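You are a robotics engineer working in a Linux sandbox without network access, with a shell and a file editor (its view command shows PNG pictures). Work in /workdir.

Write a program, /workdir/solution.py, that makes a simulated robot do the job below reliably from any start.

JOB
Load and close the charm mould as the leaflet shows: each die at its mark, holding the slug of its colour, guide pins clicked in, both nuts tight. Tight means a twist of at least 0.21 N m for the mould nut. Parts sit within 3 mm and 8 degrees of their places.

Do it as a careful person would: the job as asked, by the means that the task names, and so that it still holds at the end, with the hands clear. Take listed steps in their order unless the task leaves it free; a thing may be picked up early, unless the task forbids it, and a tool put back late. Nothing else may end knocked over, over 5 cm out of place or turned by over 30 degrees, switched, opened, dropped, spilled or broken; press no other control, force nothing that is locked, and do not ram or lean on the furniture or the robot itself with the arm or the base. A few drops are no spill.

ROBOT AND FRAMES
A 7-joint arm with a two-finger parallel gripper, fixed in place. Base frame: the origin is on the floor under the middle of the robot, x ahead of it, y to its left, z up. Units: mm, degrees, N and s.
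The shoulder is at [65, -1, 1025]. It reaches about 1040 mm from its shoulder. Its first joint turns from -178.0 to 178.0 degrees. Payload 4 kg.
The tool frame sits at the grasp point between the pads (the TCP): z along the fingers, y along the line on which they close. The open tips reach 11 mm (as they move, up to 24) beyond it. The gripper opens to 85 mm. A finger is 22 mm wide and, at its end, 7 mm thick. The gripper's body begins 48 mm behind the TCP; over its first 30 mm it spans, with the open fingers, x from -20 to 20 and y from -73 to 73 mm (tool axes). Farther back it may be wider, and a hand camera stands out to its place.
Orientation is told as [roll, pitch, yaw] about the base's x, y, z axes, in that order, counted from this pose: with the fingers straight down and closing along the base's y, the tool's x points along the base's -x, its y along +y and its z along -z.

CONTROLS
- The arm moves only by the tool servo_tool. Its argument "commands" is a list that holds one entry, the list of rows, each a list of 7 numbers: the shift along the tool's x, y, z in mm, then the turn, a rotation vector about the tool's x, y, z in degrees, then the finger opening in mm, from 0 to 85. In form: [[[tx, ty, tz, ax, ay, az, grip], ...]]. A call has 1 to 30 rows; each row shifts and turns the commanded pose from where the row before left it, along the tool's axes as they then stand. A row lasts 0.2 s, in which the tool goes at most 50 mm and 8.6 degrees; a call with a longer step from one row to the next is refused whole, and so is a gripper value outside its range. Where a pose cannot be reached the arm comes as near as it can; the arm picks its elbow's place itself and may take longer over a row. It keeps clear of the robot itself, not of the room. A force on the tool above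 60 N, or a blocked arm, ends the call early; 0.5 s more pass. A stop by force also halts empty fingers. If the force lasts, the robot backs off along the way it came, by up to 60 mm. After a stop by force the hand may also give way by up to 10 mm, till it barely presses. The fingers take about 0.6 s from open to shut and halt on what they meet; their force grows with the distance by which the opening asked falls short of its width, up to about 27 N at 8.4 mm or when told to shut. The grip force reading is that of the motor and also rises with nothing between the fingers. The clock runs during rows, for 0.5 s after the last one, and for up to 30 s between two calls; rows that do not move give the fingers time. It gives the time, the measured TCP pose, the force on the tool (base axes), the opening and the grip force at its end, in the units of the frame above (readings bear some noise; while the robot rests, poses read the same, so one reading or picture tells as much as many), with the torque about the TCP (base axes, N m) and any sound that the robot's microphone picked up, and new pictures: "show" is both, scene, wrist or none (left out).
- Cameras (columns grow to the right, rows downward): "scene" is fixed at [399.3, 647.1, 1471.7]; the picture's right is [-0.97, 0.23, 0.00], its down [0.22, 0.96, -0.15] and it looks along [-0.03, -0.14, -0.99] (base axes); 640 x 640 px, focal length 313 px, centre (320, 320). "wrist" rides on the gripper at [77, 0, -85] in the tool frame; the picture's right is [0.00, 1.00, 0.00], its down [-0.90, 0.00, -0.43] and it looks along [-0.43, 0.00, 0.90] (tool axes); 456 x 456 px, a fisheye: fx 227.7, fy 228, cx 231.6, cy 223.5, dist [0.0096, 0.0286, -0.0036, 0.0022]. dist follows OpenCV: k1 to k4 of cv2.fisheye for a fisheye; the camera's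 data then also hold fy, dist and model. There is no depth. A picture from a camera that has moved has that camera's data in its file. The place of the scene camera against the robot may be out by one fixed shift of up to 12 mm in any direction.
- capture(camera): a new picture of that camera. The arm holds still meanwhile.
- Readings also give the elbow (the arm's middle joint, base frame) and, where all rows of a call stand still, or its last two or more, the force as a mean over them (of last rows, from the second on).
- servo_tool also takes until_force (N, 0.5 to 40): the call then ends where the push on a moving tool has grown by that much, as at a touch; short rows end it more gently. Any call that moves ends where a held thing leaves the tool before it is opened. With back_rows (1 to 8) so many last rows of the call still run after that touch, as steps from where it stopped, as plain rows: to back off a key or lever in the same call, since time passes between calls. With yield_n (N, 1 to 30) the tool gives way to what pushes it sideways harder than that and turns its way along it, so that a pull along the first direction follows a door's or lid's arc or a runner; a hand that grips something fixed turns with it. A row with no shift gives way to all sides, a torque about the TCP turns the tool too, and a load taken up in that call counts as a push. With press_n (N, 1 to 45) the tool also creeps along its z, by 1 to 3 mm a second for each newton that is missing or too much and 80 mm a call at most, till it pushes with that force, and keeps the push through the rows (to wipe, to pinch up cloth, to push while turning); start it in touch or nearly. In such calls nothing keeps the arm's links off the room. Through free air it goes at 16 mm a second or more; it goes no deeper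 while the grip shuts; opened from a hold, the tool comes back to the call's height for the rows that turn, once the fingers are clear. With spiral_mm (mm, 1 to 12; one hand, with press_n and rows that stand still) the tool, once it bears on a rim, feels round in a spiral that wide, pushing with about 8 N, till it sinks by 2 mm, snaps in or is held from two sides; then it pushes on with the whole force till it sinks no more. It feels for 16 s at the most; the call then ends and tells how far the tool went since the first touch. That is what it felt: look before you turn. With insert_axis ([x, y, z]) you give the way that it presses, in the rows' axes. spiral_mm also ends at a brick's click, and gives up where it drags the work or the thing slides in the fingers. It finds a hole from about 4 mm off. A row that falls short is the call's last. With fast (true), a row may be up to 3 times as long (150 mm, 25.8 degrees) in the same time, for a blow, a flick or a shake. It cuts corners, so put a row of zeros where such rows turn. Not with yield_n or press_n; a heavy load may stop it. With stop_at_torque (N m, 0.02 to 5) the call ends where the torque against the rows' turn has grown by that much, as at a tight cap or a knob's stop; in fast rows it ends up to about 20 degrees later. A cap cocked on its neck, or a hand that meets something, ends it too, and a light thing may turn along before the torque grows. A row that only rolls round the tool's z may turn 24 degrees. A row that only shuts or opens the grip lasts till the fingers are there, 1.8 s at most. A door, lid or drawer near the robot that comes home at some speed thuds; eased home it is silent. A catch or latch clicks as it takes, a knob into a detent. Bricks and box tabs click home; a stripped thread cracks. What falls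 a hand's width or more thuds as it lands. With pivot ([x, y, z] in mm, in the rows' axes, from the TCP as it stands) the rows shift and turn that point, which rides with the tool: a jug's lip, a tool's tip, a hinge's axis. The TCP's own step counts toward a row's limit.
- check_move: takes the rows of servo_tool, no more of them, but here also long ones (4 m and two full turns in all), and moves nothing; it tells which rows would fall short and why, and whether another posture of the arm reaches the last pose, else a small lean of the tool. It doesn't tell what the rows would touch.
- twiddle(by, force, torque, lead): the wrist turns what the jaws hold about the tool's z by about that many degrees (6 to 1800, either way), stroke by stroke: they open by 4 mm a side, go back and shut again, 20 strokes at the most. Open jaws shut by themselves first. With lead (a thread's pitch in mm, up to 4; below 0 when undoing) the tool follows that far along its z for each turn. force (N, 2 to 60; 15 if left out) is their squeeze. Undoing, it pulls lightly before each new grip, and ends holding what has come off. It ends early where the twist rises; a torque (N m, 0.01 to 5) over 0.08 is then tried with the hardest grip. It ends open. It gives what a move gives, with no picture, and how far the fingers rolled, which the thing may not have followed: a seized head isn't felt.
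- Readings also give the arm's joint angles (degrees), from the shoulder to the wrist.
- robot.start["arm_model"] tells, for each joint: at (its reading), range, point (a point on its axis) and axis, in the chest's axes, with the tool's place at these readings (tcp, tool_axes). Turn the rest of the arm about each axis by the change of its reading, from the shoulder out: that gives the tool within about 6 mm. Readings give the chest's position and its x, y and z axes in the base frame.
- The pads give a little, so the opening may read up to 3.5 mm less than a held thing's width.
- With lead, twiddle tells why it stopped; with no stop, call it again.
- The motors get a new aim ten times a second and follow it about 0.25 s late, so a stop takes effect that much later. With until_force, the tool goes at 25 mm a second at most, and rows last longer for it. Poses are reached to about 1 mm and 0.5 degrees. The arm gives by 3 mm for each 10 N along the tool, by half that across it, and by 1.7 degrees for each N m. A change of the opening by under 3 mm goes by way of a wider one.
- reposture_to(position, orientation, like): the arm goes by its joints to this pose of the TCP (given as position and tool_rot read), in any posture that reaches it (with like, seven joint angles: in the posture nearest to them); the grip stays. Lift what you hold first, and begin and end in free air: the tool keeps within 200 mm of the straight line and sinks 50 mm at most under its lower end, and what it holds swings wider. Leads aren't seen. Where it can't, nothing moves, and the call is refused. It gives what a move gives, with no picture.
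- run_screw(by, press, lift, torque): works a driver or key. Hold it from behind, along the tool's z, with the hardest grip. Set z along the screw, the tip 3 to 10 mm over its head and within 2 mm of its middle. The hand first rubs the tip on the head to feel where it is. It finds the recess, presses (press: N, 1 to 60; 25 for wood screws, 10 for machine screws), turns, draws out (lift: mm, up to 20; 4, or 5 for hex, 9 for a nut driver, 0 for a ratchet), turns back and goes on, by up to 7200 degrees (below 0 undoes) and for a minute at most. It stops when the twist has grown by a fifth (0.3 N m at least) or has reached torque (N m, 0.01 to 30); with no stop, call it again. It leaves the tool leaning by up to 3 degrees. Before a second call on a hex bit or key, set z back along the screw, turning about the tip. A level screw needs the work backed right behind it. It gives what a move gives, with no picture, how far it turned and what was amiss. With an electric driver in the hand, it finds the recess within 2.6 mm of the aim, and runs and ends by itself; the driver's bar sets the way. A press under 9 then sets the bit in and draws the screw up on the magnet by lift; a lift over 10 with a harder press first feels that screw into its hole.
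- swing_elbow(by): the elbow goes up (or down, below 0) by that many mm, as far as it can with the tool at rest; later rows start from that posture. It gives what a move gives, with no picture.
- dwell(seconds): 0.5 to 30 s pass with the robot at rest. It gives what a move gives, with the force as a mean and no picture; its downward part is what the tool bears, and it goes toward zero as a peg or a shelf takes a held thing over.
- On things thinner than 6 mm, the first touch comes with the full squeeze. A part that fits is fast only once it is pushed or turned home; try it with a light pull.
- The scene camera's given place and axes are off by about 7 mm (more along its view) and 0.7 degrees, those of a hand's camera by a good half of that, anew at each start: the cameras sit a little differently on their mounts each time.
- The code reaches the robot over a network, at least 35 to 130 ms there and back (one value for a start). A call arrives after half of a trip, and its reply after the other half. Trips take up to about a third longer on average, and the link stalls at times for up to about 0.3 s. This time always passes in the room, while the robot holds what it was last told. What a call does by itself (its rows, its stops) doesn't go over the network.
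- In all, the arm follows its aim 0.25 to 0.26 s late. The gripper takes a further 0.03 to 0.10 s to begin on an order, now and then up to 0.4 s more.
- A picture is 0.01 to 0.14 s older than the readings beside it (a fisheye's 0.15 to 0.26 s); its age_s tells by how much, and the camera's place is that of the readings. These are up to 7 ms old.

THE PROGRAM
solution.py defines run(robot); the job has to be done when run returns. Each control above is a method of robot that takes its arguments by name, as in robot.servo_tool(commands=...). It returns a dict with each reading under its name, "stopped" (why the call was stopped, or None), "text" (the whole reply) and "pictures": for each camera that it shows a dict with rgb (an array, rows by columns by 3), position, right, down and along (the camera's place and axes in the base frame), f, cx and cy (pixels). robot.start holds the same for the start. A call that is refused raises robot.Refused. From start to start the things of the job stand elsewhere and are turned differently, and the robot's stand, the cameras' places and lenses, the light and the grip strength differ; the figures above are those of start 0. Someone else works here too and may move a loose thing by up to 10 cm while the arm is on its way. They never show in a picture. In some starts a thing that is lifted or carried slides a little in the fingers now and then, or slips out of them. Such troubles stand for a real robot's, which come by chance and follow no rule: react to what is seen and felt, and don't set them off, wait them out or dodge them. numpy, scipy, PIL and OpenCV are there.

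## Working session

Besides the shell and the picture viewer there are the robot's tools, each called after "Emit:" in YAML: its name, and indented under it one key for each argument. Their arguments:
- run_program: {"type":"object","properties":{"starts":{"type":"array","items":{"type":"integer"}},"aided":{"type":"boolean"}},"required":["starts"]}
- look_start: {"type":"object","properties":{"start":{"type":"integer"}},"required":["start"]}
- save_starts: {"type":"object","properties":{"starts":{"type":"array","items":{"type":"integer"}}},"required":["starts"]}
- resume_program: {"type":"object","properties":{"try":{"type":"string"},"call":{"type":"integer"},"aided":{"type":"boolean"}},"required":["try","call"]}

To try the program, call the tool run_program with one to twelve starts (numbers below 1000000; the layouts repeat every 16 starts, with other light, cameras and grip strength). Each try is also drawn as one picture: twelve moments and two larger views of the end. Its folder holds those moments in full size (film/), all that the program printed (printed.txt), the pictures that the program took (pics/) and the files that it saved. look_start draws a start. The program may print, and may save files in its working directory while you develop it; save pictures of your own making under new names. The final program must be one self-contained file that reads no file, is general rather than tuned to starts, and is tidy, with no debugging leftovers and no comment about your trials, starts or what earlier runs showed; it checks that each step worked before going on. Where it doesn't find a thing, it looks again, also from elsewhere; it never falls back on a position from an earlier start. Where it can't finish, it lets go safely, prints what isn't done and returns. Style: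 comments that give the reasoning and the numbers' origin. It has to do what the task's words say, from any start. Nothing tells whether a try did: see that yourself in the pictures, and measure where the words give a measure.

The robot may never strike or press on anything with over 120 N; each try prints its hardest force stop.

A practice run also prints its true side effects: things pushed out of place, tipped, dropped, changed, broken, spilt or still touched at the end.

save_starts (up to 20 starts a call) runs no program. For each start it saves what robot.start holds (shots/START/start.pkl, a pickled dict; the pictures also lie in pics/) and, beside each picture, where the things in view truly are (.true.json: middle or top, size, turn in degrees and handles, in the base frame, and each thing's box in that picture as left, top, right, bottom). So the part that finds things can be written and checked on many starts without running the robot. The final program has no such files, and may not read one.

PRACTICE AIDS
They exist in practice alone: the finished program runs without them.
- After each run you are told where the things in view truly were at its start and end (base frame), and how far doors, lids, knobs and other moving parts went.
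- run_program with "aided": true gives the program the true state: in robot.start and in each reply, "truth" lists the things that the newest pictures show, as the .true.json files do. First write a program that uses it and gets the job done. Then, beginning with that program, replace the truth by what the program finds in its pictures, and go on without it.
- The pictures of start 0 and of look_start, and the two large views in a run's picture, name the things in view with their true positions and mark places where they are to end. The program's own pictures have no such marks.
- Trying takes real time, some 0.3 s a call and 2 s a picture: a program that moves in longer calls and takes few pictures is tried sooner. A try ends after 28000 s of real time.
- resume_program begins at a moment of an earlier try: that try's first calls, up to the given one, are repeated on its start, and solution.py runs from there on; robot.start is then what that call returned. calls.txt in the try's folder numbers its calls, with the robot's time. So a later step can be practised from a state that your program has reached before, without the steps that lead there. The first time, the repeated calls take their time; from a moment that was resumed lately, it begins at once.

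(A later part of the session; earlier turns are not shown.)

Emit:
run_program:
  starts: [141,134,124,118,130,113]
  aided: true

```text
start 141: the program ran to its end; ended at 1572 s after 929 calls; force stops 0; side effects: none; picture: runs/021_start141/film.png
truly, at the start (base frame, mm): mould base middle [268.0, 649.0, 822.0], turned -134.0 degrees; heart die middle [369.0, 283.0, 800.0], turned -45.0 degrees; plastic slug middle [351.0, 380.0, 796.0], turned -45.0 degrees; star die middle [208.0, 375.0, 791.0], turned -86.0 degrees; plastic slug middle [414.0, 301.0, 796.0], turned -114.0 degrees; flower die middle [431.0, 241.0, 800.0], turned -30.0 degrees; plastic slug middle [314.0, 417.0, 796.0], turned -45.0 degrees; butterfly die middle [336.0, 337.0, 800.0], turned 55.0 degrees; plastic slug middle [387.0, 344.0, 796.0], turned -45.0 degrees; pressure plate middle [449.0, 392.0, 814.0], turned -45.0 degrees; steel collar middle [306.0, 551.0, 785.0], turned -4.0 degrees; steel collar middle [620.0, 297.0, 785.0], turned -98.0 degrees; guide pin middle [590.0, 265.0, 817.0], turned -45.0 degrees; mould nut middle [461.0, 197.0, 794.0], turned -45.0 degrees; guide pin middle [552.0, 226.0, 817.0], turned -45.0 degrees; mould nut middle [439.0, 124.0, 785.0], turned 129.0 degrees
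truly, at the end (base frame, mm): mould base middle [273.0, 652.0, 822.0], turned -137.0 degrees; pressure plate middle [273.0, 651.0, 844.0], turned -137.0 degrees; steel collar middle [343.0, 740.0, 843.0], turned -24.0 degrees; guide pin middle [366.0, 710.0, 825.0], turned -47.0 degrees; mould nut middle [344.0, 740.0, 854.0], turned -21.0 degrees; guide pin middle [181.0, 593.0, 824.0], turned -47.0 degrees; mould nut middle [203.0, 563.0, 852.0], turned 96.0 degrees; bottle top middle [214.0, 779.0, 791.0], turned -22.0 degrees; bottle top middle [187.0, 805.0, 791.0], turned -45.0 degrees; bottle top middle [240.0, 804.0, 791.0], turned 24.0 degrees; steel cap dish middle [226.0, 817.0, 789.0], turned -45.0 degrees; bottle top middle [213.0, 831.0, 791.0], turned 1.0 degrees; rose charm middle [460.0, 623.0, 785.0], turned -45.0 degrees; bottle top middle [265.0, 829.0, 791.0], turned 70.0 degrees; flower charm middle [434.0, 745.0, 817.0], turned -47.0 degrees; freeform charm middle [443.0, 735.0, 809.0], turned -45.0 degrees
Setback: the yellow die slipped out.
Setback: the nut slipped out.

start 134: the program ran to its end; ended at 1670 s after 938 calls; force stops 0; side effects: none; picture: runs/021_start134/film.png
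truly, at the start (base frame, mm): mould base middle [286.0, 619.0, 822.0], turned 11.0 degrees; heart die middle [358.0, 280.0, 791.0], turned -26.0 degrees; plastic slug middle [386.0, 416.0, 796.0], turned -45.0 degrees; star die middle [314.0, 409.0, 800.0], turned -45.0 degrees; plastic slug middle [459.0, 342.0, 796.0], turned -45.0 degrees; flower die middle [421.0, 236.0, 796.0], turned -24.0 degrees; plastic slug middle [331.0, 454.0, 796.0], turned 47.0 degrees; butterfly die middle [305.0, 340.0, 791.0], turned 47.0 degrees; plastic slug middle [423.0, 379.0, 796.0], turned -45.0 degrees; pressure plate middle [484.0, 428.0, 814.0], turned -45.0 degrees; steel collar middle [575.0, 294.0, 794.0], turned 40.0 degrees; steel collar middle [634.0, 353.0, 789.0], turned 124.0 degrees; guide pin middle [626.0, 301.0, 817.0], turned -45.0 degrees; mould nut middle [496.0, 232.0, 794.0], turned -45.0 degrees; guide pin middle [587.0, 262.0, 817.0], turned -45.0 degrees; mould nut middle [484.0, 158.0, 785.0], turned -175.0 degrees
truly, at the end (base frame, mm): mould base middle [298.0, 580.0, 822.0], turned -9.0 degrees; pressure plate middle [298.0, 580.0, 844.0], turned -10.0 degrees; steel collar middle [185.0, 581.0, 842.0], turned 11.0 degrees; guide pin middle [401.0, 542.0, 825.0], turned -53.0 degrees; mould nut middle [184.0, 581.0, 852.0], turned -107.0 degrees; guide pin middle [194.0, 617.0, 824.0], turned -54.0 degrees; mould nut middle [411.0, 578.0, 853.0], turned 98.0 degrees; rose charm middle [495.0, 658.0, 785.0], turned -45.0 degrees; heart charm middle [523.0, 610.0, 785.0], turned -45.0 degrees; star charm middle [551.0, 653.0, 784.0], turned -45.0 degrees; flower charm middle [485.0, 766.0, 816.0], turned -44.0 degrees; flower charm middle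 [555.0, 694.0, 783.0], turned -45.0 degrees; freeform charm middle [478.0, 771.0, 809.0], turned -45.0 degrees; flower charm middle [506.0, 762.0, 809.0], turned -44.0 degrees; flower charm middle [470.0, 781.0, 817.0], turned -47.0 degrees; flower charm middle [579.0, 678.0, 783.0], turned -45.0 degrees
Setback: the blue slug is not where it was.
Setback: the collar had to be set aside first.
Setback: the collar had to be set aside first.
Setback: the base is not where it was.

start 124: the program ran to its end; ended at 2539 s after 1117 calls; force stops 0; side effects: none; picture: runs/021_start124/film.png
truly, at the start (base frame, mm): mould base middle [320.0, 569.0, 822.0], turned 30.0 degrees; heart die middle [471.0, 215.0, 796.0], turned 136.0 degrees; plastic slug middle [469.0, 340.0, 796.0], turned 177.0 degrees; star die middle [396.0, 339.0, 800.0], turned -44.0 degrees; plastic slug middle [544.0, 276.0, 796.0], turned -44.0 degrees; flower die middle [522.0, 187.0, 800.0], turned 126.0 degrees; plastic slug middle [431.0, 384.0, 796.0], turned -44.0 degrees; butterfly die middle [442.0, 281.0, 800.0], turned -10.0 degrees; plastic slug middle [519.0, 316.0, 796.0], turned 66.0 degrees; pressure plate middle [566.0, 362.0, 814.0], turned -44.0 degrees; steel collar middle [315.0, 384.0, 785.0], turned -4.0 degrees; steel collar middle [368.0, 414.0, 785.0], turned -36.0 degrees; guide pin middle [711.0, 238.0, 817.0], turned -44.0 degrees; mould nut middle [550.0, 95.0, 785.0], turned -158.0 degrees; guide pin middle [673.0, 198.0, 817.0], turned -44.0 degrees; mould nut middle [625.0, 126.0, 794.0], turned -44.0 degrees
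truly, at the end (base frame, mm): mould base middle [350.0, 506.0, 822.0], turned -5.0 degrees; pressure plate middle [351.0, 507.0, 844.0], turned 175.0 degrees; steel collar middle [237.0, 499.0, 842.0], turned -43.0 degrees; guide pin middle [456.0, 478.0, 824.0], turned -65.0 degrees; mould nut middle [237.0, 499.0, 852.0], turned 124.0 degrees; guide pin middle [244.0, 535.0, 824.0], turned -109.0 degrees; mould nut middle [463.0, 514.0, 852.0], turned -151.0 degrees; rose charm middle [566.0, 587.0, 785.0], turned -45.0 degrees; heart charm middle [594.0, 539.0, 785.0], turned -45.0 degrees; star charm middle [621.0, 582.0, 784.0], turned -45.0 degrees; flower charm middle [556.0, 695.0, 816.0], turned -44.0 degrees; freeform charm middle [549.0, 700.0, 809.0], turned -45.0 degrees; flower charm middle [540.0, 710.0, 817.0], turned -47.0 degrees; flower charm middle [625.0, 623.0, 783.0], turned -45.0 degrees; flower charm middle [577.0, 691.0, 809.0], turned -44.0 degrees; pebble charm middle [569.0, 709.0, 808.0], turned -45.0 degrees
survey bad [] 12 True
Setback: the pin is not to be seen.
Setback: the pin is not to be seen.
Setback: the pin is not to be seen.
Setback: the collar slipped out.
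Setback: the loose base turns along with the nut.
Setback: the loose base turns along with the nut.
Setback: the loose base turns along with the nut.
Setback: the loose base turns along with the nut.
Setback: the loose base turns along with the nut.
Setback: the loose base turns along with the nut.
Setback: the loose base turns along with the nut.
Setback: the loose base turns along with the nut.
Not done: tightening the nuts.

start 118: the program ran to its end; ended at 1824 s after 984 calls; force stops 0; side effects: none; picture: runs/021_start118/film.png
truly, at the start (base frame, mm): mould base middle [286.0, 619.0, 822.0], turned 11.0 degrees; heart die middle [358.0, 280.0, 791.0], turned -26.0 degrees; plastic slug middle [386.0, 416.0, 796.0], turned -45.0 degrees; star die middle [314.0, 409.0, 800.0], turned -45.0 degrees; plastic slug middle [459.0, 342.0, 796.0], turned -45.0 degrees; flower die middle [421.0, 236.0, 796.0], turned -24.0 degrees; plastic slug middle [331.0, 454.0, 796.0], turned 47.0 degrees; butterfly die middle [305.0, 340.0, 791.0], turned 47.0 degrees; plastic slug middle [423.0, 379.0, 796.0], turned -45.0 degrees; pressure plate middle [484.0, 428.0, 814.0], turned -45.0 degrees; steel collar middle [575.0, 294.0, 794.0], turned 40.0 degrees; steel collar middle [634.0, 353.0, 789.0], turned 124.0 degrees; guide pin middle [626.0, 301.0, 817.0], turned -45.0 degrees; mould nut middle [496.0, 232.0, 794.0], turned -45.0 degrees; guide pin middle [587.0, 262.0, 817.0], turned -45.0 degrees; mould nut middle [484.0, 158.0, 785.0], turned -175.0 degrees
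truly, at the end (base frame, mm): mould base middle [297.0, 593.0, 822.0], turned -3.0 degrees; pressure plate middle [296.0, 594.0, 844.0], turned -3.0 degrees; steel collar middle [185.0, 582.0, 842.0], turned 27.0 degrees; guide pin middle [404.0, 568.0, 825.0], turned -63.0 degrees; mould nut middle [184.0, 582.0, 852.0], turned -105.0 degrees; guide pin middle [190.0, 619.0, 824.0], turned -47.0 degrees; mould nut middle [410.0, 605.0, 853.0], turned 97.0 degrees; rose charm middle [495.0, 658.0, 785.0], turned -45.0 degrees; heart charm middle [523.0, 610.0, 785.0], turned -45.0 degrees; star charm middle [551.0, 653.0, 784.0], turned -45.0 degrees; flower charm middle [485.0, 766.0, 816.0], turned -44.0 degrees; freeform charm middle [478.0, 771.0, 809.0], turned -45.0 degrees; flower charm middle [470.0, 781.0, 817.0], turned -47.0 degrees; flower charm middle [506.0, 762.0, 809.0], turned -44.0 degrees; flower charm middle [555.0, 694.0, 783.0], turned -45.0 degrees; pebble charm middle [498.0, 780.0, 808.0], turned -45.0 degrees
Setback: the yellow die is not where it was.
Setback: the collar had to be set aside first.
Setback: the collar had to be set aside first.
Setback: the loose base turns along with the nut.
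Setback: the loose base turns along with the nut.
Setback: the loose base turns along with the nut.

start 130: the program ran to its end; ended at 1759 s after 1044 calls; force stops 0; side effects: none; picture: runs/021_start130/film.png
truly, at the start (base frame, mm): mould base middle [205.0, 693.0, 822.0], turned -136.0 degrees; heart die middle [440.0, 354.0, 800.0], turned -45.0 degrees; plastic slug middle [415.0, 466.0, 796.0], turned 139.0 degrees; star die middle [337.0, 452.0, 800.0], turned -57.0 degrees; plastic slug middle [496.0, 366.0, 796.0], turned -94.0 degrees; flower die middle [455.0, 253.0, 791.0], turned 35.0 degrees; plastic slug middle [384.0, 488.0, 796.0], turned -45.0 degrees; butterfly die middle [382.0, 421.0, 800.0], turned 141.0 degrees; plastic slug middle [458.0, 415.0, 796.0], turned -45.0 degrees; pressure plate middle [520.0, 463.0, 814.0], turned -45.0 degrees; steel collar middle [359.0, 333.0, 785.0], turned -162.0 degrees; steel collar middle [523.0, 206.0, 785.0], turned -16.0 degrees; guide pin middle [661.0, 336.0, 817.0], turned -45.0 degrees; mould nut middle [522.0, 289.0, 794.0], turned 0.0 degrees; guide pin middle [622.0, 297.0, 817.0], turned -45.0 degrees; mould nut middle [597.0, 243.0, 794.0], turned 155.0 degrees
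truly, at the end (base frame, mm): mould base middle [204.0, 693.0, 822.0], turned -136.0 degrees; pressure plate middle [205.0, 693.0, 844.0], turned -136.0 degrees; steel collar middle [273.0, 784.0, 842.0], turned -173.0 degrees; guide pin middle [296.0, 754.0, 824.0], turned -47.0 degrees; mould nut middle [273.0, 784.0, 852.0], turned -51.0 degrees; guide pin middle [113.0, 632.0, 824.0], turned -46.0 degrees; mould nut middle [136.0, 603.0, 852.0], turned 85.0 degrees; bottle top middle [285.0, 849.0, 791.0], turned -22.0 degrees; bottle top middle [258.0, 876.0, 791.0], turned -45.0 degrees; leaflet middle [-29.0, 888.0, 913.0], turned -41.0 degrees; bottle top middle [310.0, 875.0, 791.0], turned 24.0 degrees; steel cap dish middle [297.0, 888.0, 789.0], turned -45.0 degrees; bottle top middle [283.0, 902.0, 791.0], turned 1.0 degrees; bottle top middle [336.0, 900.0, 791.0], turned 70.0 degrees; rose charm middle [530.0, 694.0, 785.0], turned -45.0 degrees; heart charm middle [559.0, 645.0, 785.0], turned -45.0 degrees
truly, parts that move: heat press dial turns from 0 (shut) to 220 (open) degrees: 0 at the start, 0 to 0 on the way, 0 at the end
Setback: the jaws did not close on the red die.
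Setback: the red die slipped out.
Setback: the yellow die slipped out.

start 113: the program ran to its end; ended at 1339 s after 826 calls; force stops 0; side effects: none; picture: runs/021_start113/film.png
truly, at the start (base frame, mm): mould base middle [285.0, 592.0, 822.0], turned 39.0 degrees; heart die middle [320.0, 252.0, 791.0], turned -171.0 degrees; plastic slug middle [351.0, 381.0, 796.0], turned -45.0 degrees; star die middle [249.0, 350.0, 797.0], turned 42.0 degrees; plastic slug middle [438.0, 296.0, 796.0], turned 70.0 degrees; flower die middle [414.0, 238.0, 800.0], turned -45.0 degrees; plastic slug middle [305.0, 441.0, 796.0], turned 72.0 degrees; butterfly die middle [317.0, 332.0, 800.0], turned 56.0 degrees; plastic slug middle [387.0, 344.0, 796.0], turned -45.0 degrees; pressure plate middle [449.0, 393.0, 814.0], turned -45.0 degrees; steel collar middle [114.0, 500.0, 785.0], turned -122.0 degrees; steel collar middle [543.0, 259.0, 794.0], turned 130.0 degrees; guide pin middle [590.0, 265.0, 817.0], turned -45.0 degrees; mould nut middle [462.0, 209.0, 794.0], turned 43.0 degrees; guide pin middle [551.0, 226.0, 817.0], turned -45.0 degrees; mould nut middle [449.0, 144.0, 785.0], turned -113.0 degrees
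truly, at the end (base frame, mm): mould base middle [283.0, 585.0, 822.0], turned 38.0 degrees; pressure plate middle [283.0, 584.0, 844.0], turned -142.0 degrees; mould nut middle [361.0, 667.0, 853.0], turned 85.0 degrees; flower charm middle [434.0, 745.0, 817.0], turned -47.0 degrees; flower charm middle [450.0, 730.0, 816.0], turned -44.0 degrees; freeform charm middle [443.0, 735.0, 809.0], turned -45.0 degrees; flower charm middle [426.0, 766.0, 816.0], turned -59.0 degrees; freeform charm middle [432.0, 758.0, 809.0], turned -45.0 degrees; flower charm middle [471.0, 727.0, 809.0], turned -44.0 degrees; freeform charm middle [448.0, 763.0, 816.0], turned -36.0 degrees; rose charm middle [460.0, 623.0, 785.0], turned -45.0 degrees; butterfly charm middle [448.0, 752.0, 801.0], turned -45.0 degrees; pebble charm middle [463.0, 744.0, 808.0], turned -45.0 degrees; heart charm middle [433.0, 788.0, 816.0], turned -45.0 degrees; flower charm middle [474.0, 739.0, 801.0], turned -45.0 degrees; freeform charm middle [435.0, 787.0, 809.0], turned -45.0 degrees
```

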